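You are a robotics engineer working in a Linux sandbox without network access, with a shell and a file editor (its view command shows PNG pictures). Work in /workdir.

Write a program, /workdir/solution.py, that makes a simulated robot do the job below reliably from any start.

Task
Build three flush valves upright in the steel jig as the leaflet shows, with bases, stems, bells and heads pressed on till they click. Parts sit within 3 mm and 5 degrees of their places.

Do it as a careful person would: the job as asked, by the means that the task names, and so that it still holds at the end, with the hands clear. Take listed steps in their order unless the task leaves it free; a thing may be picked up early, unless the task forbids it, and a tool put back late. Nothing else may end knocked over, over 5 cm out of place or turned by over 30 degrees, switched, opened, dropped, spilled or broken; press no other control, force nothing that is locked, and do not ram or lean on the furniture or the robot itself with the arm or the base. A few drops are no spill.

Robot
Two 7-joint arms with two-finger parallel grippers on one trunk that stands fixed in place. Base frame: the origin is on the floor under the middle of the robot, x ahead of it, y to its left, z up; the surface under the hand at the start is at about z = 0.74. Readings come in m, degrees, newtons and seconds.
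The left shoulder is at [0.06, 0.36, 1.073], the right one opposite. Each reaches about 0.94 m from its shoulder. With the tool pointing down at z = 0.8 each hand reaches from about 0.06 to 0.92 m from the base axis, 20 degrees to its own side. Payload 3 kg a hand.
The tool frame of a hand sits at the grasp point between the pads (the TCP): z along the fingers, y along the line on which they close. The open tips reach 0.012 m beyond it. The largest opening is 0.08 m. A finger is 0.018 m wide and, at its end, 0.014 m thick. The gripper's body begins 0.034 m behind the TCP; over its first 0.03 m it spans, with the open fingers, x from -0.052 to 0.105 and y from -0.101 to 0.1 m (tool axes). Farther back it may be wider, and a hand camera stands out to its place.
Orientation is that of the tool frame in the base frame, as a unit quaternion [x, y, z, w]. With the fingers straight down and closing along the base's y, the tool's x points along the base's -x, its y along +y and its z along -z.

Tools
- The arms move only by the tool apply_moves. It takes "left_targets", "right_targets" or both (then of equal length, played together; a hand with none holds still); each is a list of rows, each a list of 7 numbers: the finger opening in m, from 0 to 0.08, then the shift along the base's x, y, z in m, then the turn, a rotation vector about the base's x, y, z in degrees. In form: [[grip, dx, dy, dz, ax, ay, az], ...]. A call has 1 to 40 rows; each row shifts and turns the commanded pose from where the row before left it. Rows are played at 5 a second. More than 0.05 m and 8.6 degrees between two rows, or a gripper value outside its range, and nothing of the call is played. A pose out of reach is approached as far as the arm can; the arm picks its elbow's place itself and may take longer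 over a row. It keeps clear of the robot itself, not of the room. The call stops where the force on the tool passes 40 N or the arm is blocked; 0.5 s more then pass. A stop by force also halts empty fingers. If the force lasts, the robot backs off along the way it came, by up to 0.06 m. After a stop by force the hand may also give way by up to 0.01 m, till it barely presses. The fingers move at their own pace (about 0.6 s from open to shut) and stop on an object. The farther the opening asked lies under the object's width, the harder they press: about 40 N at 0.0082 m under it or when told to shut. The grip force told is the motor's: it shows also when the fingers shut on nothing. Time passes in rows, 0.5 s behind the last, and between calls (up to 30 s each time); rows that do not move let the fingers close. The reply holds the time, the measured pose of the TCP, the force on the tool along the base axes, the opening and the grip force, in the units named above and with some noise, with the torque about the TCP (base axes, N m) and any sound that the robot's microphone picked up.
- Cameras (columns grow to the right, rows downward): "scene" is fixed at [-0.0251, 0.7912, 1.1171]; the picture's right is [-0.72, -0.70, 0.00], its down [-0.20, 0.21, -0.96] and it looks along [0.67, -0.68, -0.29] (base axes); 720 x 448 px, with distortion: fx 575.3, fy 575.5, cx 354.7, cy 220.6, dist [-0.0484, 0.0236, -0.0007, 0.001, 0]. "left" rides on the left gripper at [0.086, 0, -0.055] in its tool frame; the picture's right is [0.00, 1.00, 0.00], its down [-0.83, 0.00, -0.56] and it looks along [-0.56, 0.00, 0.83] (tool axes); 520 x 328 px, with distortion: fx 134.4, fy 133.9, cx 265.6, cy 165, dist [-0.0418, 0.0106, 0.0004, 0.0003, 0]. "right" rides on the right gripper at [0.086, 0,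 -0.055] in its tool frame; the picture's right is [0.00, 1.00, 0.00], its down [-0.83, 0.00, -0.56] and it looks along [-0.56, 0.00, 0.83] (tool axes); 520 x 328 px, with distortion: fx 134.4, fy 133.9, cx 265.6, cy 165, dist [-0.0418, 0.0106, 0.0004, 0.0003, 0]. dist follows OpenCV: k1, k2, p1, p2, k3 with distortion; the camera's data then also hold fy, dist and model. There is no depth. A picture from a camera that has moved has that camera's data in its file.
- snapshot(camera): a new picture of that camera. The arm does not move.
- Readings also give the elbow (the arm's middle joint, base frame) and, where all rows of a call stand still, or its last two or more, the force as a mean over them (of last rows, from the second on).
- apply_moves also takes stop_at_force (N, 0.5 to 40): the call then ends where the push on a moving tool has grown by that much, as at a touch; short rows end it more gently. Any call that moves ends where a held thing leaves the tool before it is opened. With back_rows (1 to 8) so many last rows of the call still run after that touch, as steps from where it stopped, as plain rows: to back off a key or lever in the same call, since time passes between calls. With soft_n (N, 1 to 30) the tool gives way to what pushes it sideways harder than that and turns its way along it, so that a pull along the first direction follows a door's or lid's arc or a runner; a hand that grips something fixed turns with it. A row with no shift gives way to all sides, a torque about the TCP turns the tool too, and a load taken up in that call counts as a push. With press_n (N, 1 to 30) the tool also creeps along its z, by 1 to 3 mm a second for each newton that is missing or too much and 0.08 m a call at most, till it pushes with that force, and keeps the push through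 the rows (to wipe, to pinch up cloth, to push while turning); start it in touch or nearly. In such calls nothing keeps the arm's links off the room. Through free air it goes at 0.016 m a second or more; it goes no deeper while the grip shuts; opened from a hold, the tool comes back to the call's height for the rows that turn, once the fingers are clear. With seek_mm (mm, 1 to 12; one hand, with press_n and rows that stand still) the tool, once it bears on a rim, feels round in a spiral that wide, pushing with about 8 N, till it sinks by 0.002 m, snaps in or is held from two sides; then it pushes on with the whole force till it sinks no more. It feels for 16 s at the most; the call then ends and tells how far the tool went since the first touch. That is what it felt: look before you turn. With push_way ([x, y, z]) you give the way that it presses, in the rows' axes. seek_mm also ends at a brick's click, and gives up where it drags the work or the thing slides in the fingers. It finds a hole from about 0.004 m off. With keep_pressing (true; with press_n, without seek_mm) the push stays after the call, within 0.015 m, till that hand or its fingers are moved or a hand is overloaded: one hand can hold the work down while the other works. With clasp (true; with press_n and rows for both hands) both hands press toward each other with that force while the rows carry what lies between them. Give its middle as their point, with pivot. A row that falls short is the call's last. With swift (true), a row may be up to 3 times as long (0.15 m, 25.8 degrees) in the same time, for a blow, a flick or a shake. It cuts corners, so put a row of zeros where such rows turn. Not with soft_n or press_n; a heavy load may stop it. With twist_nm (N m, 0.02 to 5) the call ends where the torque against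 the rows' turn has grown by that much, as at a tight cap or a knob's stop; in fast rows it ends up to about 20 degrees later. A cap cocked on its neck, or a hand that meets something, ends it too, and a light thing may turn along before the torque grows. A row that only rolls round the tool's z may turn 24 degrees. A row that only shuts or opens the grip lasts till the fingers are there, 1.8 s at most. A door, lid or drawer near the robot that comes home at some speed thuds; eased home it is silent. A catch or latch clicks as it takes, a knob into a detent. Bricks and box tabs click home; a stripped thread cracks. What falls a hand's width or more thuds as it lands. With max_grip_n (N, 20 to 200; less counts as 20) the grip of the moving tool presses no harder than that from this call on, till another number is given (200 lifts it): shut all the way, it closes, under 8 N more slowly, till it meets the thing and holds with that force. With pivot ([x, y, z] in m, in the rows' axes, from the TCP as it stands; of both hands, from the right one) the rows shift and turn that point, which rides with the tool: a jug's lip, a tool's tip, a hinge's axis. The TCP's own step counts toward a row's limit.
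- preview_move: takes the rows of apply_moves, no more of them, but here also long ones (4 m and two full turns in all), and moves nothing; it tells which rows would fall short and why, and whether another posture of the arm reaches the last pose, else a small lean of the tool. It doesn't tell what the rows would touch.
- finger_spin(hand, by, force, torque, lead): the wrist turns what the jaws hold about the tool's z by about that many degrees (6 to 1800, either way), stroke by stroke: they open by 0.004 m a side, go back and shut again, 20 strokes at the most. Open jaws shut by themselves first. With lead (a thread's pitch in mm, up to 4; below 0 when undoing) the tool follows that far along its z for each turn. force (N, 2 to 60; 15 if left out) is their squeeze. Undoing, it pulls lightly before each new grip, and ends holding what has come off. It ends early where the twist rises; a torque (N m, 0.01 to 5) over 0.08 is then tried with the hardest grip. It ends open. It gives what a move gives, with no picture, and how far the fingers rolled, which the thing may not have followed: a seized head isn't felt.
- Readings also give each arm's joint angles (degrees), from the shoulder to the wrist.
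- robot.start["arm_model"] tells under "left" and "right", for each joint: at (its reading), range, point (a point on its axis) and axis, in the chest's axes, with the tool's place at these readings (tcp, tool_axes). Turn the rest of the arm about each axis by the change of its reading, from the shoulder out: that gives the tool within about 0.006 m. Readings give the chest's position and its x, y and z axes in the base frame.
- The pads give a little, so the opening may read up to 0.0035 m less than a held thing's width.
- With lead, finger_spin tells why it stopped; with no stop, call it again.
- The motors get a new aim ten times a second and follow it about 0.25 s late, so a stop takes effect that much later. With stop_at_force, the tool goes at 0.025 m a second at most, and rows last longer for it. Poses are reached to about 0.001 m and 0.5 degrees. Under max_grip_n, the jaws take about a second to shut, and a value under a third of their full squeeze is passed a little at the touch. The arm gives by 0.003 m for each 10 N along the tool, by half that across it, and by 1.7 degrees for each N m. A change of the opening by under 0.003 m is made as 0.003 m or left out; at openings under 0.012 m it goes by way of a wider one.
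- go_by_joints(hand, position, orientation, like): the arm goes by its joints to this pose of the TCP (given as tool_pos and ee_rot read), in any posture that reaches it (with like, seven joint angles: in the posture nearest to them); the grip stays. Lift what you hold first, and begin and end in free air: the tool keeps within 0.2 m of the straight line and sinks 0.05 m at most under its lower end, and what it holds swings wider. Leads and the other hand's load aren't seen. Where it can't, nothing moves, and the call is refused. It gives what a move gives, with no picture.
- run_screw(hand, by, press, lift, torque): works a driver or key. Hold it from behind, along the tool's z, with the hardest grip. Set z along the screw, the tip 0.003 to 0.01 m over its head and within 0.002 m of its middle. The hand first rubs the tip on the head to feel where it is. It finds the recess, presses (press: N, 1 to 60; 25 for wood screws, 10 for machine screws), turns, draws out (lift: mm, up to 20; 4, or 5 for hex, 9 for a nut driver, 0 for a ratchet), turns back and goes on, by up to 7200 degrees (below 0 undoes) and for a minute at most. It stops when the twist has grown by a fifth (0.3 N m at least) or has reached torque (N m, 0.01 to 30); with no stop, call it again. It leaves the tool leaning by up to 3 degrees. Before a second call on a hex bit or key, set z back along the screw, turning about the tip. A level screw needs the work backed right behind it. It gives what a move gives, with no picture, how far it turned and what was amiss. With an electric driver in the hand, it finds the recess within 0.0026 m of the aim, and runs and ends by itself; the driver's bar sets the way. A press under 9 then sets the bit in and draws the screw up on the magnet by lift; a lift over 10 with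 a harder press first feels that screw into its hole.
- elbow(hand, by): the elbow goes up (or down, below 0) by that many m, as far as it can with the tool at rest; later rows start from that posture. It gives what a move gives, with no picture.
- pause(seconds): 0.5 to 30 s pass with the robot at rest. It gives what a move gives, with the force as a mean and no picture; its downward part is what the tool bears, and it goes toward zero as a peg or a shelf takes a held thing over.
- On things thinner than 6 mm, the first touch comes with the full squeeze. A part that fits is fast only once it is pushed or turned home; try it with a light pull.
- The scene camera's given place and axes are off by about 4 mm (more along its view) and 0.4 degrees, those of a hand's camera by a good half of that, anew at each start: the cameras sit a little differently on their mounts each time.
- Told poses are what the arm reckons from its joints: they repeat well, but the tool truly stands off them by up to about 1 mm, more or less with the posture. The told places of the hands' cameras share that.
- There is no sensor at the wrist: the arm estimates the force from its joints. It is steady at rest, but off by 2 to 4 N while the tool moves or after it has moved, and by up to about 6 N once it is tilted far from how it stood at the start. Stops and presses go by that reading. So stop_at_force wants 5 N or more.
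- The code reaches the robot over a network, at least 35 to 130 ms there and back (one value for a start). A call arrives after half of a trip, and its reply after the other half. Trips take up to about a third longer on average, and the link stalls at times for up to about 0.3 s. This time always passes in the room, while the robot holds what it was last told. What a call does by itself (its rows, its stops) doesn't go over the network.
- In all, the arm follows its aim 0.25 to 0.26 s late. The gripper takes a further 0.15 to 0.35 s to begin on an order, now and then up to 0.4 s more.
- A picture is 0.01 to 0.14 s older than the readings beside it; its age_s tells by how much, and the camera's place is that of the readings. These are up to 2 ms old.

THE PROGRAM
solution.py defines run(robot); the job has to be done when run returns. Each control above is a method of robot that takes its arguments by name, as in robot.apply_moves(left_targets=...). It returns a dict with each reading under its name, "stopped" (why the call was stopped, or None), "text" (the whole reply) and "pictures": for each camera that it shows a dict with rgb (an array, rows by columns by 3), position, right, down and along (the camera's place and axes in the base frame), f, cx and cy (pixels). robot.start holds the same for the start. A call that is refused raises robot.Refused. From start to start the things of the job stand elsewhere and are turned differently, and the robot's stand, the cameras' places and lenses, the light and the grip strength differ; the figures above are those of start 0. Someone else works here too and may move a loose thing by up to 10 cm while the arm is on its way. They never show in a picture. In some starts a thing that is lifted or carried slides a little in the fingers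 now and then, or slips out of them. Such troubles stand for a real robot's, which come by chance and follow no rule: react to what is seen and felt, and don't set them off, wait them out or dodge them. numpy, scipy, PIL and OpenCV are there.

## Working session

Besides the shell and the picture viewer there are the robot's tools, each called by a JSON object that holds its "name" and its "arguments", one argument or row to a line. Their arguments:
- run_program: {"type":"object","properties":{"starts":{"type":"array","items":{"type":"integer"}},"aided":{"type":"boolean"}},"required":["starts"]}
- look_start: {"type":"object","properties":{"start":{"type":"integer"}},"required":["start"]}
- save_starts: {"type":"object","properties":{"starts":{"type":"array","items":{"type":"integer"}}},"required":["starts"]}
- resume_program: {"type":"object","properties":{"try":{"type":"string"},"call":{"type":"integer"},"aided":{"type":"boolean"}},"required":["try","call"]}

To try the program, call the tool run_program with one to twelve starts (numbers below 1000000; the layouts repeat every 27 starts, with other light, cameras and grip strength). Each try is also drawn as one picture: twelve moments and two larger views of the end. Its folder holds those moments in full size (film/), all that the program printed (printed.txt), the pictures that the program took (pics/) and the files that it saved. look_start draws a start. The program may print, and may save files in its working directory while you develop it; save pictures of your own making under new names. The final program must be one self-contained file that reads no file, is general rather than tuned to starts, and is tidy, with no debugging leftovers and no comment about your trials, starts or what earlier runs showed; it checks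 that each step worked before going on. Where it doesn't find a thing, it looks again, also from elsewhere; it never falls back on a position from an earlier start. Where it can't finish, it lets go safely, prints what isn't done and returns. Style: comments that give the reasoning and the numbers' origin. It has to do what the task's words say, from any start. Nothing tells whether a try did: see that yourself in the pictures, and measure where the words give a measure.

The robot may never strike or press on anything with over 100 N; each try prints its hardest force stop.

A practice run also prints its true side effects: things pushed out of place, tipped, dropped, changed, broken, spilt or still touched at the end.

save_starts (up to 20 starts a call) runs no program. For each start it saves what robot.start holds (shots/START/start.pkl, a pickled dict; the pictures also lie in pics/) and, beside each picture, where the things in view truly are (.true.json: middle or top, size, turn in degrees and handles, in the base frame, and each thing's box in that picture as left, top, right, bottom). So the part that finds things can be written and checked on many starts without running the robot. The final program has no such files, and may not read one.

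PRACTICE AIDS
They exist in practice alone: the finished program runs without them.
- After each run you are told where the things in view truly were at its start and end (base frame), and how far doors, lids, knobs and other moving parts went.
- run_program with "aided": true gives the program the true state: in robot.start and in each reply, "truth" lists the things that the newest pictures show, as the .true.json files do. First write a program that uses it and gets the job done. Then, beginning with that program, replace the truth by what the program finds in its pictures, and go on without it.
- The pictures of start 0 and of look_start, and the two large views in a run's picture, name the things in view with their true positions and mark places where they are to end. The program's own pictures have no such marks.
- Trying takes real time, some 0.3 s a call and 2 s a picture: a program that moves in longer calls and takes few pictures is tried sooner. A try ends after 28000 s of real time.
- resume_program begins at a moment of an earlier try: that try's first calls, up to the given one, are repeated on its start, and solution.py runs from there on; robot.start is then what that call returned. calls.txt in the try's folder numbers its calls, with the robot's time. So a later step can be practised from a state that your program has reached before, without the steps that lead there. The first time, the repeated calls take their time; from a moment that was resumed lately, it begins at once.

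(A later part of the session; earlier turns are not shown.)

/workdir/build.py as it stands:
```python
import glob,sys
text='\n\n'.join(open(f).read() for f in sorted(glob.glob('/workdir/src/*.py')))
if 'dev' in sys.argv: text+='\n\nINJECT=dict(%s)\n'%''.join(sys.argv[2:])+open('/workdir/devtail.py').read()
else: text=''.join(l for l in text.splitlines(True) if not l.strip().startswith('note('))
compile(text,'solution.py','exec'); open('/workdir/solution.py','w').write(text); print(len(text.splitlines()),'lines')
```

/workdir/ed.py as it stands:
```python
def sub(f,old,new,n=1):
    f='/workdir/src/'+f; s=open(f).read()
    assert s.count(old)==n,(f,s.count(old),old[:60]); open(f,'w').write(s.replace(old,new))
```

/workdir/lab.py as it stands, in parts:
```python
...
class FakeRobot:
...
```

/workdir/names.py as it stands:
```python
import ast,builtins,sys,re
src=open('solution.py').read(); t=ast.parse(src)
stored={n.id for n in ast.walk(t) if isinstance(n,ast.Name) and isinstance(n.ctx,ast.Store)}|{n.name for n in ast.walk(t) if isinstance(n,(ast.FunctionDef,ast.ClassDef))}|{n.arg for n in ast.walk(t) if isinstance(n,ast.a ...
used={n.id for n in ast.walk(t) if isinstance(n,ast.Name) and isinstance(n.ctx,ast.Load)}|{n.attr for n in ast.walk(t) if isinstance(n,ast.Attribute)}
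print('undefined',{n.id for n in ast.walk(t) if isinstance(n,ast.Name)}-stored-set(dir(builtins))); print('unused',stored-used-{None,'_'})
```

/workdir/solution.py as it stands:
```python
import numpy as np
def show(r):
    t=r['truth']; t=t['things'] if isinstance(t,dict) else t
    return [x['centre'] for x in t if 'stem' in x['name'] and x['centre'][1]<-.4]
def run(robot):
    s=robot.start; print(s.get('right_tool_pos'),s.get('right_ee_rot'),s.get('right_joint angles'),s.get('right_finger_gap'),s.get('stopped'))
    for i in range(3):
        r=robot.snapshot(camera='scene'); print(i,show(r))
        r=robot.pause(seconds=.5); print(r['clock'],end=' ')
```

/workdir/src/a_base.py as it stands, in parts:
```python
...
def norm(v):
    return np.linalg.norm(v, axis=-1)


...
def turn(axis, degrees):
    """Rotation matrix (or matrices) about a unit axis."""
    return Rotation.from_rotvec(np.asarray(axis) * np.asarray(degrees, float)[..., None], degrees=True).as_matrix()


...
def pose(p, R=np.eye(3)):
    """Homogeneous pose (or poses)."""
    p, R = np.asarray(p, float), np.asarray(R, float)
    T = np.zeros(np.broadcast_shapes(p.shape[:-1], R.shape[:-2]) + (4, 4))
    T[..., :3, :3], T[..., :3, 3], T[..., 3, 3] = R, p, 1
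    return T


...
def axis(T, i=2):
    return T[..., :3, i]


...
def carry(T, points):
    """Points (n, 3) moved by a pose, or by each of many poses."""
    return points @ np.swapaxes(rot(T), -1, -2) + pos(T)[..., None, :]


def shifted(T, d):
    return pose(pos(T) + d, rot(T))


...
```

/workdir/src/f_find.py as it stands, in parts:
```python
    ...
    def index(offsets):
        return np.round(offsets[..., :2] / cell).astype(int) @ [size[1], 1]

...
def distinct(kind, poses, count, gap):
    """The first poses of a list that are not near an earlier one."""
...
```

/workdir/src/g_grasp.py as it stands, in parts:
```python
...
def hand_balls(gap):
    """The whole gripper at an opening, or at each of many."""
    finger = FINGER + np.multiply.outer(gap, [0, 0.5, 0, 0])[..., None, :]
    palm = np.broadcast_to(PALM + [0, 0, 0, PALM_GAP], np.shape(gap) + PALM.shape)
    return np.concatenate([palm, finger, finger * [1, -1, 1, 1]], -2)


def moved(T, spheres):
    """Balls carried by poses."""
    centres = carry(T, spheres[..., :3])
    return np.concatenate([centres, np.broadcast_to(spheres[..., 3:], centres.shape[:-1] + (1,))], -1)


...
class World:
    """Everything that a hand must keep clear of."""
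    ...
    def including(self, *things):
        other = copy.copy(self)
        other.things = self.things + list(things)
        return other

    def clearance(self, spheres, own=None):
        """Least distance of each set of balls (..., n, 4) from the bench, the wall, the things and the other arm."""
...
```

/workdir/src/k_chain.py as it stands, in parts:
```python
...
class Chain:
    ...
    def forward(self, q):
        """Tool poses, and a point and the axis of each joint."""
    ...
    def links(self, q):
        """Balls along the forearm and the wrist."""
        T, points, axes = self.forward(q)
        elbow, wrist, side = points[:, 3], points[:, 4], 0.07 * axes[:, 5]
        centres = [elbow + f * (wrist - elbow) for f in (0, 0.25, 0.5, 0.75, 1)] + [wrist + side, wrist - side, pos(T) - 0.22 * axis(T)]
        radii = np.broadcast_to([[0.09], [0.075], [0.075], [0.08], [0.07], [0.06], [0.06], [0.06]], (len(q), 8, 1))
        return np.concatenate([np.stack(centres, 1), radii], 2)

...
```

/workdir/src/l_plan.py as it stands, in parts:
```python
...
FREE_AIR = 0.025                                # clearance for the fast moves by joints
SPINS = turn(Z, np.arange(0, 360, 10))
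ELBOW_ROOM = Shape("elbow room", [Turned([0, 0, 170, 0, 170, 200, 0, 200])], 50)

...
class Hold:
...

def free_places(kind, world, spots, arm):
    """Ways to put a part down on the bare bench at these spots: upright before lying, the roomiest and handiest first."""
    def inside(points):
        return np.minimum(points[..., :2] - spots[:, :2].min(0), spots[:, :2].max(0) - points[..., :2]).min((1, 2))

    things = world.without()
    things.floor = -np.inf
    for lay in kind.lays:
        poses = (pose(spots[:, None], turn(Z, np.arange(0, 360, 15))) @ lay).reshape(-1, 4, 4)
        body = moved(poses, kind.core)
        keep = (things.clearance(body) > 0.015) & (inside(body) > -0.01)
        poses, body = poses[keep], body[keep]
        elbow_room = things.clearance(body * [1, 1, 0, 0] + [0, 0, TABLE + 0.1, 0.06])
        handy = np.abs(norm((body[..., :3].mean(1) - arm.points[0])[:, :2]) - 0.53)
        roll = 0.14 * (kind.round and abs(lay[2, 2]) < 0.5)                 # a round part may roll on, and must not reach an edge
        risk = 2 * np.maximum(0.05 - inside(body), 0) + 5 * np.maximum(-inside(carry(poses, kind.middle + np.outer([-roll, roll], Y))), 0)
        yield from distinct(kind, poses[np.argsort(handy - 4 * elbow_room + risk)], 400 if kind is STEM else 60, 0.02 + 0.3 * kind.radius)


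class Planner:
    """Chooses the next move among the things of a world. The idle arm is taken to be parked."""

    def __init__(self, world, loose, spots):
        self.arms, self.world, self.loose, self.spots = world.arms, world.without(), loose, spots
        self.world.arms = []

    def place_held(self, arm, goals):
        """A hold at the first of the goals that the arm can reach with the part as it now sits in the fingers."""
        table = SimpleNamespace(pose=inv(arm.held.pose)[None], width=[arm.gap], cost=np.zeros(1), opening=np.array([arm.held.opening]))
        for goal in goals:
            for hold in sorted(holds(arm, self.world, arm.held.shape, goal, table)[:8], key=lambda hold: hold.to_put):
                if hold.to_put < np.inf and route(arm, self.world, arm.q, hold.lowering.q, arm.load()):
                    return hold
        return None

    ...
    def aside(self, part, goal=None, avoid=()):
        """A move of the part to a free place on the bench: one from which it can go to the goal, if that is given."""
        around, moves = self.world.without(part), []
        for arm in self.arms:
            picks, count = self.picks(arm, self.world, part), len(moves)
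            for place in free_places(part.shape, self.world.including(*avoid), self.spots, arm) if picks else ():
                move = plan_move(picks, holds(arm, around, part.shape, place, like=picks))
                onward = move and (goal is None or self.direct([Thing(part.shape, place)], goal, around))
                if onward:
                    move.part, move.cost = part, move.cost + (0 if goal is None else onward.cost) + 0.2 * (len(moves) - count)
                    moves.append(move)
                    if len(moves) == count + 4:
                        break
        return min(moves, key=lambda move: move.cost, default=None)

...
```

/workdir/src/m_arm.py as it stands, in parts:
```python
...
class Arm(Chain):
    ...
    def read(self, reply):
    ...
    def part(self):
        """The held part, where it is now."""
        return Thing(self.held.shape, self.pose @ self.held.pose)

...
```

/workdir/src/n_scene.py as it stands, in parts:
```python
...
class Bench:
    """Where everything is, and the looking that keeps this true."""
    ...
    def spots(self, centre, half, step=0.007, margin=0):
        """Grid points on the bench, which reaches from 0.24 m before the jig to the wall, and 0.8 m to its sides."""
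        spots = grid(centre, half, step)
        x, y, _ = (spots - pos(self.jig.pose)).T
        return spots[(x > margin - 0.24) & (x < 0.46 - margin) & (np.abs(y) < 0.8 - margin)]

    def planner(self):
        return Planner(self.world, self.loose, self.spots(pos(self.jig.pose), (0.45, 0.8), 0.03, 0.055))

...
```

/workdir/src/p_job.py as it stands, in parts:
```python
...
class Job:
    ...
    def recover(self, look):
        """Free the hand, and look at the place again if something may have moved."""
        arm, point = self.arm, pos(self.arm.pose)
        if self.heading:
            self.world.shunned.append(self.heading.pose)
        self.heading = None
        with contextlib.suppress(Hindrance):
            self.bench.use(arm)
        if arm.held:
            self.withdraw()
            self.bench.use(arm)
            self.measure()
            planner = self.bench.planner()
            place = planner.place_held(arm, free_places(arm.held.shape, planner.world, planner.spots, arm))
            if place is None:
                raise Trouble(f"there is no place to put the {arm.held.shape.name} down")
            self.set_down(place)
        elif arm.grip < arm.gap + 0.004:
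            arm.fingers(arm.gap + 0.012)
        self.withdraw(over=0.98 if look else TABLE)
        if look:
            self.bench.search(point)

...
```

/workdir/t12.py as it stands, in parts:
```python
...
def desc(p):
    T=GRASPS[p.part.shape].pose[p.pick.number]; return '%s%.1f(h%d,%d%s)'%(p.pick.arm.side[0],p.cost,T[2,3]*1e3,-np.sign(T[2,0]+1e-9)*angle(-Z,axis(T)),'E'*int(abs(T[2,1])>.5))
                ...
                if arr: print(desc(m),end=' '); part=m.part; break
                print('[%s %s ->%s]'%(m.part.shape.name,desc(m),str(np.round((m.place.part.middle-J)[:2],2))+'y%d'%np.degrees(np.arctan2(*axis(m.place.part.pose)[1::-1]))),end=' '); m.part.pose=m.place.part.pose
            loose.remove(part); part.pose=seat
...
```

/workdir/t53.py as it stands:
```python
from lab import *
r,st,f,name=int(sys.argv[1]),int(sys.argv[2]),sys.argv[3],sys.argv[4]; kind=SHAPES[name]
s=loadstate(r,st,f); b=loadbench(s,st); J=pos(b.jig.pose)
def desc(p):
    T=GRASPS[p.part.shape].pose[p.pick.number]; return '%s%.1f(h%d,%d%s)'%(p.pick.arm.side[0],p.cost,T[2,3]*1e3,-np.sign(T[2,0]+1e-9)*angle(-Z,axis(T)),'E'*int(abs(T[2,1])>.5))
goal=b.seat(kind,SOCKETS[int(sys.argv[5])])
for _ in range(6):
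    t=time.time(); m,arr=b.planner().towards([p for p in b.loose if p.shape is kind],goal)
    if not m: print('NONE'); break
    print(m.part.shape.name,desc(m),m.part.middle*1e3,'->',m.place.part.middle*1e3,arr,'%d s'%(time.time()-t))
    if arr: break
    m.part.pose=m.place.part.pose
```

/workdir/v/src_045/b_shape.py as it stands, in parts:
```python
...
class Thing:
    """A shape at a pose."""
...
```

{"name": "resume_program", "arguments": {
  "try": "runs/051_start256",
  "call": 546,
  "aided": true
}}

```text
start 256: the program ran to its end; ended at 749 s after 6 calls; force stops 0; side effects: none; picture: runs/053_start256/film.png
truly, at the start (base frame, m): outlet washer middle [0.567, 0.427, 0.759], turned -90.0 degrees; disc seal middle [0.669, 0.427, 0.76], turned -90.0 degrees; outlet washer middle [0.567, 0.33, 0.759], turned -90.0 degrees; disc seal middle [0.669, 0.33, 0.76], turned -90.0 degrees; outlet washer middle [0.567, 0.233, 0.759], turned -90.0 degrees; disc seal middle [0.669, 0.233, 0.76], turned -90.0 degrees; outlet base middle [0.775, 0.427, 0.787], turned -90.0 degrees; overflow stem middle [0.781, -0.213, 0.866], turned -90.0 degrees; valve bell middle [0.669, -0.213, 0.805], turned -90.0 degrees; lifting head middle [0.543, -0.092, 0.754], turned -106.0 degrees; outlet base middle [0.775, 0.33, 0.787], turned -65.0 degrees; overflow stem middle [0.864, -0.304, 0.765], turned 155.0 degrees; valve bell middle [0.669, -0.31, 0.805], turned -50.0 degrees; lifting head middle [0.548, -0.33, 0.76], turned -51.0 degrees; outlet base middle [0.775, 0.233, 0.787], turned -40.0 degrees; overflow stem middle [0.981, -0.424, 0.764], turned 121.0 degrees
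truly, at the end (base frame, m): disc seal middle [0.689, 0.121, 0.812], turned -151.0 degrees; disc seal middle [0.69, -0.1, 0.812], turned -100.0 degrees; disc seal middle [0.689, 0.01, 0.812], turned -90.0 degrees; outlet base middle [0.69, -0.1, 0.797], turned -119.0 degrees; overflow stem middle [0.689, 0.121, 0.928], turned -60.0 degrees; valve bell middle [0.669, -0.213, 0.805], turned -90.0 degrees; lifting head middle [0.543, -0.092, 0.754], turned -106.0 degrees; outlet base middle [0.69, 0.011, 0.797], turned -85.0 degrees; overflow stem middle [0.689, 0.01, 0.928], turned -102.0 degrees; valve bell middle [0.669, -0.31, 0.805], turned -50.0 degrees; lifting head middle [0.548, -0.33, 0.76], turned -51.0 degrees; outlet base middle [0.689, 0.12, 0.797], turned -49.0 degrees; overflow stem middle [0.62, -0.636, 0.764], turned 140.0 degrees; valve bell middle [0.683, -0.485, 0.776], turned -55.0 degrees; lifting head middle [0.521, -0.536, 0.754], turned 16.0 degrees; work t-shirt middle [0.89, -0.659, 0.786], its own corners (two of the hem, then the upper outer ends) [[0.892, -0.782, 0.748], [0.87, -0.643, 0.745], [1.016, -0.751, 0.746], [0.829, -0.732, 0.745]], the middle of its top edge [0.92, -0.529, 0.748], 13% lying open
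[0.5493, -0.7028, 0.9029] [-0.348, 0.91, 0.155, 0.161] [-35.7, 25.0, -5.8, 110.0, 32.9, 57.5, -104.1] 0.0719 None
0 [[0.62, -0.636, 0.764]]
746.6 1 [[0.62, -0.636, 0.764]]
747.9 2 [[0.62, -0.636, 0.764]]
749.2
```

{"name": "resume_program", "arguments": {
  "try": "runs/051_start256",
  "call": 547,
  "aided": true
}}

```text
start 256: the program ran to its end; ended at 751 s after 6 calls; force stops 0; side effects: fv stem3 on the floor; picture: runs/054_start256/film.png
truly, at the start (base frame, m): outlet washer middle [0.567, 0.427, 0.759], turned -90.0 degrees; disc seal middle [0.669, 0.427, 0.76], turned -90.0 degrees; outlet washer middle [0.567, 0.33, 0.759], turned -90.0 degrees; disc seal middle [0.669, 0.33, 0.76], turned -90.0 degrees; outlet washer middle [0.567, 0.233, 0.759], turned -90.0 degrees; disc seal middle [0.669, 0.233, 0.76], turned -90.0 degrees; outlet base middle [0.775, 0.427, 0.787], turned -90.0 degrees; overflow stem middle [0.781, -0.213, 0.866], turned -90.0 degrees; valve bell middle [0.669, -0.213, 0.805], turned -90.0 degrees; lifting head middle [0.543, -0.092, 0.754], turned -106.0 degrees; outlet base middle [0.775, 0.33, 0.787], turned -65.0 degrees; overflow stem middle [0.864, -0.304, 0.765], turned 155.0 degrees; valve bell middle [0.669, -0.31, 0.805], turned -50.0 degrees; lifting head middle [0.548, -0.33, 0.76], turned -51.0 degrees; outlet base middle [0.775, 0.233, 0.787], turned -40.0 degrees; overflow stem middle [0.981, -0.424, 0.764], turned 121.0 degrees
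truly, at the end (base frame, m): disc seal middle [0.689, 0.121, 0.812], turned -151.0 degrees; disc seal middle [0.69, -0.1, 0.812], turned -100.0 degrees; disc seal middle [0.689, 0.01, 0.812], turned -90.0 degrees; outlet base middle [0.69, -0.1, 0.797], turned -119.0 degrees; overflow stem middle [0.689, 0.121, 0.928], turned -60.0 degrees; valve bell middle [0.669, -0.213, 0.805], turned -90.0 degrees; lifting head middle [0.543, -0.092, 0.754], turned -106.0 degrees; outlet base middle [0.69, 0.011, 0.797], turned -85.0 degrees; overflow stem middle [0.689, 0.01, 0.928], turned -102.0 degrees; valve bell middle [0.669, -0.31, 0.805], turned -50.0 degrees; lifting head middle [0.548, -0.33, 0.76], turned -51.0 degrees; outlet base middle [0.689, 0.12, 0.797], turned -49.0 degrees; overflow stem middle [0.457, -1.002, 0.024], turned -147.0 degrees; valve bell middle [0.683, -0.485, 0.776], turned -55.0 degrees; lifting head middle [0.521, -0.536, 0.754], turned 16.0 degrees; work t-shirt middle [0.89, -0.659, 0.786], its own corners (two of the hem, then the upper outer ends) [[0.892, -0.782, 0.748], [0.87, -0.643, 0.745], [1.016, -0.751, 0.746], [0.829, -0.732, 0.745]], the middle of its top edge [0.92, -0.529, 0.748], 13% lying open
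[0.6138, -0.6432, 0.8559] [-0.387, 0.869, -0.123, -0.281] [13.6, 44.4, -38.0, 99.7, -8.2, 58.1, -61.9] 0.0719 None
0 [[0.479, -0.995, 0.105]]
748.8 1 [[0.457, -1.002, 0.024]]
750.1 2 [[0.457, -1.002, 0.024]]
751.4
```

```bash
cd /workdir; export OMP_NUM_THREADS=1 OPENBLAS_NUM_THREADS=1; cat > t57.py <<'E'
from t54 import *
b=Bench(FakeRobot(256)); a=b.arms[1]
q0=np.radians([-35.7, 25.0, -5.8, 110.0, 32.9, 57.5, -104.1]); q1=np.radians([13.6, 44.4, -38.0, 99.7, -8.2, 58.1, -61.9])
w=World()
for yaw in (50,230):
  P=pose([0,0,0],turn(Z,yaw))@STEM.lays[0]; P=shifted(P,np.array([.62,-.636,0])-Thing(STEM,P).middle*[1,1,0]); print('foot',pos(P),'top',carry(P,np.array([[0,0,.238]])))
P=pose([0,0,0],turn(Z,50))@STEM.lays[0]; P=shifted(P,np.array([.62,-.636,0])-Thing(STEM,P).middle*[1,1,0]); w.things.append(Thing(STEM,P))
L=np.linspace(q0,q1,15); T=a.forward(L)[0]
for t,q in zip(T,L):
    H=moved(t,hand_balls(.072)); print(pos(t),axis(t),'clear %.3f'%w.clearance(H),'low %.3f'%(H[:,2]-H[:,3]).min(),'links %.3f'%w.clearance(a.links(q[None]))[0])
E
python t57.py; ls runs/054_start256/film runs/051_start256/film
```

```text
foot [ 0.5439 -0.7267  0.7754] top [[ 0.6961 -0.5453  0.7517]]
foot [ 0.6961 -0.5453  0.7754] top [[ 0.5439 -0.7267  0.7517]]
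[ 0.5493 -0.7027  0.9032] [ 0.1856  0.3952 -0.8996] clear 0.040 low 0.882 links 0.040
[ 0.5513 -0.6964  0.8917] [ 0.1205  0.373  -0.92  ] clear 0.040 low 0.870 links 0.040
[ 0.5533 -0.6906  0.8811] [ 0.056   0.344  -0.9373] clear 0.040 low 0.858 links 0.040
[ 0.5553 -0.6853  0.8715] [-0.0072  0.3084 -0.9512] clear 0.040 low 0.848 links 0.040
[ 0.5574 -0.6805  0.863 ] [-0.0683  0.266  -0.9616] clear 0.040 low 0.840 links 0.040
[ 0.5598 -0.6763  0.8557] [-0.1264  0.2171 -0.9679] clear 0.035 low 0.833 links 0.040
[ 0.5626 -0.6724  0.8497] [-0.1808  0.162  -0.9701] clear 0.031 low 0.827 links 0.040
[ 0.5659 -0.669   0.8451] [-0.2306  0.1009 -0.9678] clear 0.030 low 0.822 links 0.040
[ 0.5699 -0.6657  0.8419] [-0.275   0.0346 -0.9608] clear 0.028 low 0.820 links 0.040
[ 0.5748 -0.6627  0.8403] [-0.3132 -0.0365 -0.949 ] clear 0.028 low 0.819 links 0.040
[ 0.5805 -0.6596  0.8402] [-0.3446 -0.1116 -0.9321] clear 0.030 low 0.820 links 0.040
[ 0.5873 -0.6562  0.8418] [-0.3685 -0.1897 -0.9101] clear 0.035 low 0.823 links 0.040
[ 0.5951 -0.6525  0.845 ] [-0.3844 -0.2701 -0.8828] clear 0.040 low 0.827 links 0.040
[ 0.6041 -0.6482  0.8499] [-0.3918 -0.3515 -0.8502] clear 0.040 low 0.834 links 0.040
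[ 0.6142 -0.6429  0.8565] [-0.3906 -0.4329 -0.8124] clear 0.040 low 0.843 links 0.040
runs/051_start256/film:
00_0s.png
01_51s.png
02_121s.png
03_218s.png
04_338s.png
05_519s.png
06_748s.png
07_967s.png
08_1199s.png
09_1594s.png
10_1980s.png
11_2431s.png

runs/054_start256/film:
00_739s.png
01_739s.png
02_748s.png
03_748s.png
04_748s.png
05_749s.png
06_749s.png
07_750s.png
08_750s.png
09_750s.png
10_751s.png
11_751s.png
```

```bash
cd /workdir; export OMP_NUM_THREADS=1 OPENBLAS_NUM_THREADS=1; cat > mk58.py <<'E'
from t54 import *
b=Bench(FakeRobot(256)); a=b.arms[1]
q0=np.radians([-35.7, 25.0, -5.8, 110.0, 32.9, 57.5, -104.1]); q1=np.radians([13.6, 44.4, -38.0, 99.7, -8.2, 58.1, -61.9])
L=np.linspace(q0,q1,8)[1:]; T=a.forward(L)[0]
S=[(pos(t).round(4).tolist(),Rotation.from_matrix(rot(t)).as_quat().round(4).tolist(),np.degrees(q).round(1).tolist()) for t,q in zip(T,L)]
open('solution.py','w').write('''
S=%r
def show(r):
    t=r['truth']; t=t['things'] if isinstance(t,dict) else t
    return [x['centre'] for x in t if 'stem' in x['name'] and x['centre'][1]<-.4]
def run(robot):
    for p,o,l in S:
        r=robot.go_by_joints(hand='right',position=p,orientation=o,like=l)
        print(r['clock'],r['right_tool_pos'],r['right_wrist_force'],show(robot.snapshot(camera='scene')))
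    robot.pause(seconds=1); print(show(robot.snapshot(camera='scene')))
'''%S)
E
python mk58.py
```

```text
(no output)
```

{"name": "resume_program", "arguments": {
  "try": "runs/051_start256",
  "call": 546,
  "aided": true
}}

```text
start 256: the program ran to its end; ended at 755 s after 16 calls; force stops 0; side effects: fv stem3 on the floor; picture: runs/055_start256/film.png
truly, at the start (base frame, m): outlet washer middle [0.567, 0.427, 0.759], turned -90.0 degrees; disc seal middle [0.669, 0.427, 0.76], turned -90.0 degrees; outlet washer middle [0.567, 0.33, 0.759], turned -90.0 degrees; disc seal middle [0.669, 0.33, 0.76], turned -90.0 degrees; outlet washer middle [0.567, 0.233, 0.759], turned -90.0 degrees; disc seal middle [0.669, 0.233, 0.76], turned -90.0 degrees; outlet base middle [0.775, 0.427, 0.787], turned -90.0 degrees; overflow stem middle [0.781, -0.213, 0.866], turned -90.0 degrees; valve bell middle [0.669, -0.213, 0.805], turned -90.0 degrees; lifting head middle [0.543, -0.092, 0.754], turned -106.0 degrees; outlet base middle [0.775, 0.33, 0.787], turned -65.0 degrees; overflow stem middle [0.864, -0.304, 0.765], turned 155.0 degrees; valve bell middle [0.669, -0.31, 0.805], turned -50.0 degrees; lifting head middle [0.548, -0.33, 0.76], turned -51.0 degrees; outlet base middle [0.775, 0.233, 0.787], turned -40.0 degrees; overflow stem middle [0.981, -0.424, 0.764], turned 121.0 degrees
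truly, at the end (base frame, m): disc seal middle [0.689, 0.121, 0.812], turned -151.0 degrees; disc seal middle [0.69, -0.1, 0.812], turned -100.0 degrees; disc seal middle [0.689, 0.01, 0.812], turned -90.0 degrees; outlet base middle [0.69, -0.1, 0.797], turned -119.0 degrees; overflow stem middle [0.689, 0.121, 0.928], turned -60.0 degrees; valve bell middle [0.669, -0.213, 0.805], turned -90.0 degrees; lifting head middle [0.543, -0.092, 0.754], turned -106.0 degrees; outlet base middle [0.69, 0.011, 0.797], turned -85.0 degrees; overflow stem middle [0.689, 0.01, 0.928], turned -102.0 degrees; valve bell middle [0.669, -0.31, 0.805], turned -50.0 degrees; lifting head middle [0.548, -0.33, 0.76], turned -51.0 degrees; outlet base middle [0.689, 0.12, 0.797], turned -49.0 degrees; overflow stem middle [0.352, -1.106, 0.024], turned -104.0 degrees; valve bell middle [0.683, -0.485, 0.776], turned -55.0 degrees; lifting head middle [0.521, -0.536, 0.754], turned 16.0 degrees; work t-shirt middle [0.89, -0.659, 0.786], its own corners (two of the hem, then the upper outer ends) [[0.892, -0.782, 0.748], [0.87, -0.643, 0.745], [1.016, -0.751, 0.746], [0.829, -0.732, 0.745]], the middle of its top edge [0.92, -0.529, 0.748], 13% lying open
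746.4 [0.5533, -0.6912, 0.8816] [-0.3, -4.0, -0.7] [[0.62, -0.636, 0.764]]
747.5 [0.5571, -0.6808, 0.8632] [-1.7, -1.9, 1.7] [[0.601, -0.763, 0.764]]
748.7 [0.5628, -0.6725, 0.8496] [-1.8, -3.3, 0.5] [[0.357, -1.097, 0.033]]
749.9 [0.5698, -0.6663, 0.8415] [-0.2, -3.0, 0.5] [[0.352, -1.106, 0.024]]
751.0 [0.5807, -0.6601, 0.8407] [-0.9, -5.3, 0.6] [[0.352, -1.106, 0.024]]
752.2 [0.595, -0.6525, 0.8453] [-0.1, -4.0, 0.2] [[0.352, -1.106, 0.024]]
753.4 [0.6147, -0.643, 0.8563] [-0.9, -1.5, 0.7] [[0.352, -1.106, 0.024]]
[[0.352, -1.106, 0.024]]
```

```bash
cd /workdir; ls runs/055_start256/film runs/055_start256/pics | tr '\n' ' '; python - <<'E'
import cv2,numpy as np,glob
F=sorted(glob.glob('runs/055_start256/pics/*scene.png'))[:4]
ims=[cv2.resize(cv2.imread(f)[130:448,170:620],None,fx=1.6,fy=1.6) for f in F]
for im,f in zip(ims,F): cv2.putText(im,f[-13:],(4,18),0,.6,(0,255,255),2)
cv2.imwrite('v/a.png',np.vstack([np.hstack(ims[:2]),np.hstack(ims[2:])]))
E
```

```text
runs/055_start256/film: 00_739s.png 01_747s.png 02_748s.png 03_748s.png 04_749s.png 05_750s.png 06_751s.png 07_752s.png 08_754s.png 09_754s.png 10_755s.png 11_755s.png  runs/055_start256/pics: 598_scene.json 598_scene.png 600_scene.json 600_scene.png 602_scene.json 602_scene.png 604_scene.json 604_scene.png 606_scene.json 606_scene.png 608_scene.json 608_scene.png 610_scene.json 610_scene.png 612_scene.json 612_scene.png 
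```

View /workdir/v/a.png

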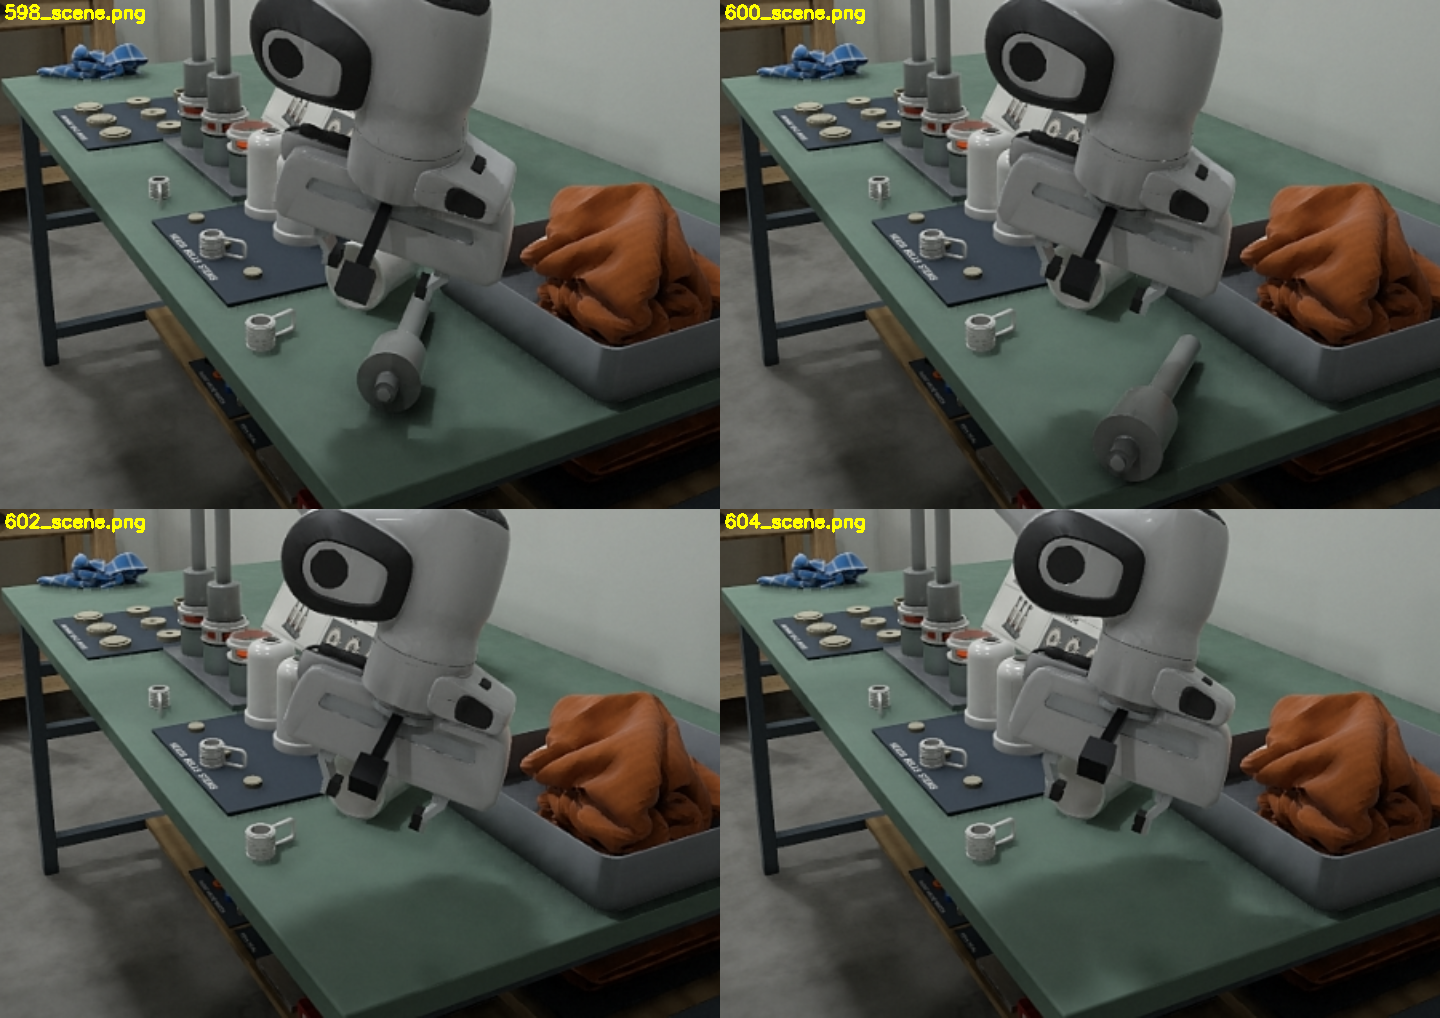

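```bash
cd /workdir; export OMP_NUM_THREADS=1 OPENBLAS_NUM_THREADS=1; python t12.py stem 9 13 15 17 23 24 26 > v/before.txt & python - <<'E'
import time; time.sleep(3)
from ed import sub
old=open('src/l_plan.py').read()
a=old.index('def free_places('); b=old.index('class Planner:')
sub('l_plan.py',old[a:b],'')
sub('l_plan.py','''    def place_held(self, arm, goals):''','''    def inside(self, points):
        """How far each set of points lies inside the area of the spots."""
        low, high = self.spots[:, :2].min(0), self.spots[:, :2].max(0)
        return np.minimum(points[..., :2] - low, high - points[..., :2]).min((-1, -2))

    def exposed(self, kind, T):
        """Whether a part at a pose has its weight so near an edge that someone who moves it by 0.1 m might make it fall."""
        return self.inside(carry(T, np.array([kind.core[0, :3], kind.middle]))) < 0.11 - BENCH_RIM

    def free_places(self, kind, arm, avoid=()):
        """Ways to put a part down on the bare bench: the safe before the exposed, upright before lying, the roomiest and handiest first."""
        things = self.world.including(*avoid)
        things.floor = -np.inf
        for exposed, lay in itertools.product((False, True), kind.lays):
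            poses = (pose(self.spots[:, None], turn(Z, np.arange(0, 360, 15))) @ lay).reshape(-1, 4, 4)
            poses = poses[self.exposed(kind, poses) == exposed]
            body = moved(poses, kind.core)
            keep = (things.clearance(body) > 0.015) & (self.inside(body) > -0.01)
            poses, body = poses[keep], body[keep]
            elbow_room = things.clearance(body * [1, 1, 0, 0] + [0, 0, TABLE + 0.1, 0.06])
            handy = np.abs(norm((body[..., :3].mean(1) - arm.points[0])[:, :2]) - 0.53)
            roll = 0.14 * (kind.round and abs(lay[2, 2]) < 0.5)             # a round part may roll on, and must not reach an edge
            rolled = carry(poses, kind.middle + np.outer([-roll, roll], Y))
            risk = 2 * np.maximum(0.05 - self.inside(body), 0) + 5 * np.maximum(-self.inside(rolled), 0)
            yield from distinct(kind, poses[np.argsort(handy - 4 * elbow_room + risk)], 400 if kind is STEM else 60, 0.02 + 0.3 * kind.radius)

    def place_held(self, arm, goals):''')
sub('l_plan.py','''            for place in free_places(part.shape, self.world.including(*avoid), self.spots, arm) if picks else ():''','''            for place in self.free_places(part.shape, arm, avoid) if picks else ():''')
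sub('l_plan.py','''                    move.part, move.cost = part, move.cost + (0 if goal is None else onward.cost) + 0.2 * (len(moves) - count)
''','''                    move.part = part
                    move.cost += (0 if goal is None else onward.cost) + 0.2 * (len(moves) - count) + 10 * self.exposed(part.shape, place)
''')
sub('l_plan.py','''SPINS = turn(Z, np.arange(0, 360, 10))
''','''BENCH_RIM = 0.055                               # nothing is put down this near the bench's edges
SPINS = turn(Z, np.arange(0, 360, 10))
''')
sub('n_scene.py','(0.45, 0.8), 0.03, 0.055))','(0.45, 0.8), 0.03, BENCH_RIM))')
sub('p_job.py','free_places(arm.held.shape, planner.world, planner.spots, arm)','planner.free_places(arm.held.shape, arm)')
sub('/workdir/t12.py' if 0 else '../t12.py',"print('[%s %s ->%s]'%(m.part.shape.name,desc(m),","print('[%s %s ->%s]'%(m.part.shape.name+'!'*int(Planner(w,loose,spots).exposed(m.part.shape,m.place.part.pose)),desc(m),")
E
python t12.py stem 9 13 15 17 23 24 26; wait; cat v/before.txt
```

```text
== 9 | stem r0.7(h214,0) r2.8(h46,-75) [stem r2.1(h43,105) ->[-0.06 -0.6 ]y59] r0.9(h73,59) 9s 
== 13 | stem r1.1(h138,59) r1.4(h102,-75) [stem r2.7(h43,119) ->[-0.08 -0.64]y45] r0.9(h73,59) 8s 
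== 15 | stem r1.3(h120,59) r3.0(h74,-75) [stem r5.9(h56,-89E) ->[-0.08 -0.65]y-149] r1.3(h120,-89) 10s 
== 17 | stem r1.1(h214,0) r1.0(h214,0) [stem r4.2(h56,-89E) ->[-0.06 -0.6 ]y119] r1.1(h120,-75) 7s 
== 23 | stem r1.1(h120,59) [stem r4.3(h56,-89E) ->[-0.06 -0.61]y-59] r1.4(h72,-75) [bell r0.3(h94,0) ->[-0.12 -0.59]y0] [bell r0.2(h94,0) ->[-0.12  0.04]y0] r3.9(h103,75) 19s 
== 24 | stem r1.1(h214,0) r1.9(h157,75) [stem r2.5(h43,105) ->[-0.08 -0.64]y45] r0.9(h73,59) 8s 
== 26 | stem r1.1(h138,59) r2.9(h72,-89) [stem r4.8(h56,-89E) ->[-0.08 -0.61]y45] r0.9(h72,75) 8s 
== 9 | stem r0.7(h214,0) r2.8(h46,-75) [stem r2.1(h43,105) ->[-0.06 -0.6 ]y59] r0.9(h73,59) 8s 
== 13 | stem r1.1(h138,59) r1.4(h102,-75) [stem r2.7(h43,119) ->[-0.08 -0.64]y45] r0.9(h73,59) 9s 
== 15 | stem r1.3(h120,59) r3.0(h74,-75) [stem r5.8(h56,-89E) ->[-0.1  -0.67]y135] r1.3(h120,-89) 9s 
== 17 | stem r1.1(h214,0) r1.0(h214,0) [stem r4.2(h56,-89E) ->[-0.06 -0.6 ]y119] r1.1(h120,-75) 7s 
== 23 | stem r1.1(h120,59) [stem r4.3(h56,-89E) ->[-0.06 -0.61]y-59] r1.4(h72,-75) [bell r0.3(h94,0) ->[-0.12 -0.59]y0] [bell r0.3(h94,0) ->[-0.15  0.04]y0] r3.9(h103,75) 21s 
== 24 | stem r1.1(h214,0) r1.9(h157,75) [stem r2.5(h43,105) ->[-0.08 -0.64]y45] r0.9(h73,59) 9s 
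== 26 | stem r1.1(h138,59) r2.9(h72,-89) [stem r4.8(h56,-89E) ->[-0.08 -0.61]y45] r0.9(h72,75) 9s 
```

```bash
cd /workdir; python - <<'E'
import glob,re,numpy as np
for f in sorted(glob.glob('runs/0[2-4]*/log.txt')):
    L=open(f).read().split('\n'); last=None
    for i,l in enumerate(L):
        if ' plan -----' in l:
            m=re.findall(r'\[([^\]]*)\] call',l)
            if m: last=(l.split()[3],np.array(m[0].split(),float))
        if 'TROUBLE' in l and 'is not where it was' in l and 'put' not in l and last and not any('INJECT' in x or 'slipped' in x for x in L[max(0,i-25):i]):
            for k in L[i:i+14]:
                if ' found %s'%last[0] in k:
                    p=np.array(re.findall(r'\[([^\]]*)\]',k)[0].split(),float); print(f[5:-8],last[0],last[1],(p-last[1]).round(0),'%.0f'%np.linalg.norm((p-last[1])[:2])); break
E
```

```text
042_start130 seal [640.1  60.5 836. ] [ 29. -58. -66.] 65
045_start152 base [620.4 381.4 781.6] [67. 30.  1.] 74
047_start192 bell [ 576.6 -563.9  779.2] [-36. -17.  -0.] 40
048_start235 head [ 550.3 -364.2  760.8] [-63. 114.  -4.] 130
048_start236 bell [ 637.7 -501.1  806.7] [-43.  60.  -0.] 74
048_start239 bell [ 719.3 -262.7  805.9] [-53.  -9.  -0.] 54
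048_start242 head [ 537.6 -215.5  760.7] [ 21. -30.  -0.] 37
```

```bash
cd /workdir; export OMP_NUM_THREADS=1 OPENBLAS_NUM_THREADS=1; python - <<'E'
from ed import sub
sub('l_plan.py','''    def exposed(self, kind, T):
        """Whether a part at a pose has its weight so near an edge that someone who moves it by 0.1 m might make it fall."""
        return self.inside(carry(T, np.array([kind.core[0, :3], kind.middle]))) < 0.11 - BENCH_RIM
''','''    def exposure(self, kind, T):
        """How near a part at a pose has its weight to an edge, graded 0 to 3. Someone may move it by 0.1 m, and it may roll on."""
        inside = self.inside(carry(T, np.array([kind.core[0, :3], kind.middle]))) + BENCH_RIM
        return np.digitize(inside, (0.17, 0.14, 0.11))
''')
sub('l_plan.py','''        for exposed, lay in itertools.product((False, True), kind.lays):''','''        for exposure, lay in itertools.product(range(4), kind.lays):''')
sub('l_plan.py','''poses[self.exposed(kind, poses) == exposed]''','''poses[self.exposure(kind, poses) == exposure]''')
sub('l_plan.py','''10 * self.exposed(part.shape, place)''','''2 * self.exposure(part.shape, place)''')
sub('../t12.py','.exposed(','.exposure(')
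E
python t12.py stem 9 13 15 17 & python t12.py stem 23 24 26 > v/b.txt; wait; cat v/b.txt
```

```text
== 9 | stem r0.7(h214,0) r2.8(h46,-75) [stem r4.1(h43,-105) ->[-0.04 -0.57]y-135] r1.5(h156,-75) 13s 
== 13 | stem r1.1(h138,59) r1.4(h102,-75) [stem! r6.5(h43,-119) ->[-0.06 -0.6 ]y119] r1.3(h73,59) 13s 
== 15 | stem r1.3(h120,59) r3.0(h74,-75) [stem! r7.5(h56,-89E) ->[-0.08 -0.65]y-149] r1.3(h120,-89) 10s 
== 17 | stem r1.1(h214,0) r1.0(h214,0) [stem r4.3(h56,-89E) ->[-0.03 -0.58]y-59] r1.6(h120,-89) 8s 
== 23 | stem r1.1(h120,59) [stem! r6.1(h56,-89E) ->[-0.06 -0.61]y-59] r1.4(h72,-75) [bell r0.3(h94,0) ->[-0.06 -0.62]y0] [bell r1.3(h91,-59) ->[ 0.18 -0.47]y0] r3.9(h103,75) 24s 
== 24 | stem r1.1(h214,0) r1.9(h157,75) [stem! r5.4(h43,105) ->[-0.05 -0.58]y45] r1.6(h72,75) 13s 
== 26 | stem r1.1(h138,59) r2.9(h72,-89) [stem r5.3(h56,-89E) ->[-0.06 -0.61]y-120] r1.2(h73,59) 10s 
```

```bash
cd /workdir; export OMP_NUM_THREADS=1 OPENBLAS_NUM_THREADS=1; python t12.py stem bell head 23 & python t53.py 48 239 plan0608.pkl stem 2 > v/b.txt;  python t53.py 48 239 plan0541.pkl stem 2 >> v/b.txt; wait; cat v/b.txt
```

```text
== 23 | stem r1.1(h120,59) [stem! r6.1(h56,-89E) ->[-0.06 -0.61]y-59] r1.4(h72,-75) [bell r0.3(h94,0) ->[-0.06 -0.62]y0] [bell r1.3(h91,-59) ->[ 0.18 -0.47]y0] r3.9(h103,75) 28s | bell r0.9(h75,-89) r2.0(h89,-75) r1.5(h89,-75) 1s | head l0.9(h17,0) r0.8(h17,0) r0.6(h17,0) 1s 
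bell r0.3(h94,0) [ 719.1671 -359.8908  805.9454] -> [ 679.9881 -659.5413  799.3   ] False 3 s
bell l1.0(h91,-59) [ 666.1328 -272.0521  805.4154] -> [679.9881 480.4587 799.3   ] False 6 s
stem r5.1(h60,-75) [ 980.3428 -279.1105  846.1586] -> [ 740.0068 -149.5413  927.9997] True 0 s
bell r0.3(h94,0) [ 719.2666 -262.7387  805.9353] -> [ 679.9881 -659.5413  799.3   ] False 8 s
bell r1.3(h91,-59) [ 719.1671 -359.8908  805.9454] -> [ 919.9881 -509.5413  799.3   ] False 4 s
stem r5.1(h74,-75) [ 979.83   -279.067   846.4387] -> [ 740.0068 -149.5413  927.9997] True 0 s
```

```bash
cd /workdir; python build.py dev; python names.py
```

```text
2327 lines
undefined set()
unused {'face'}
```

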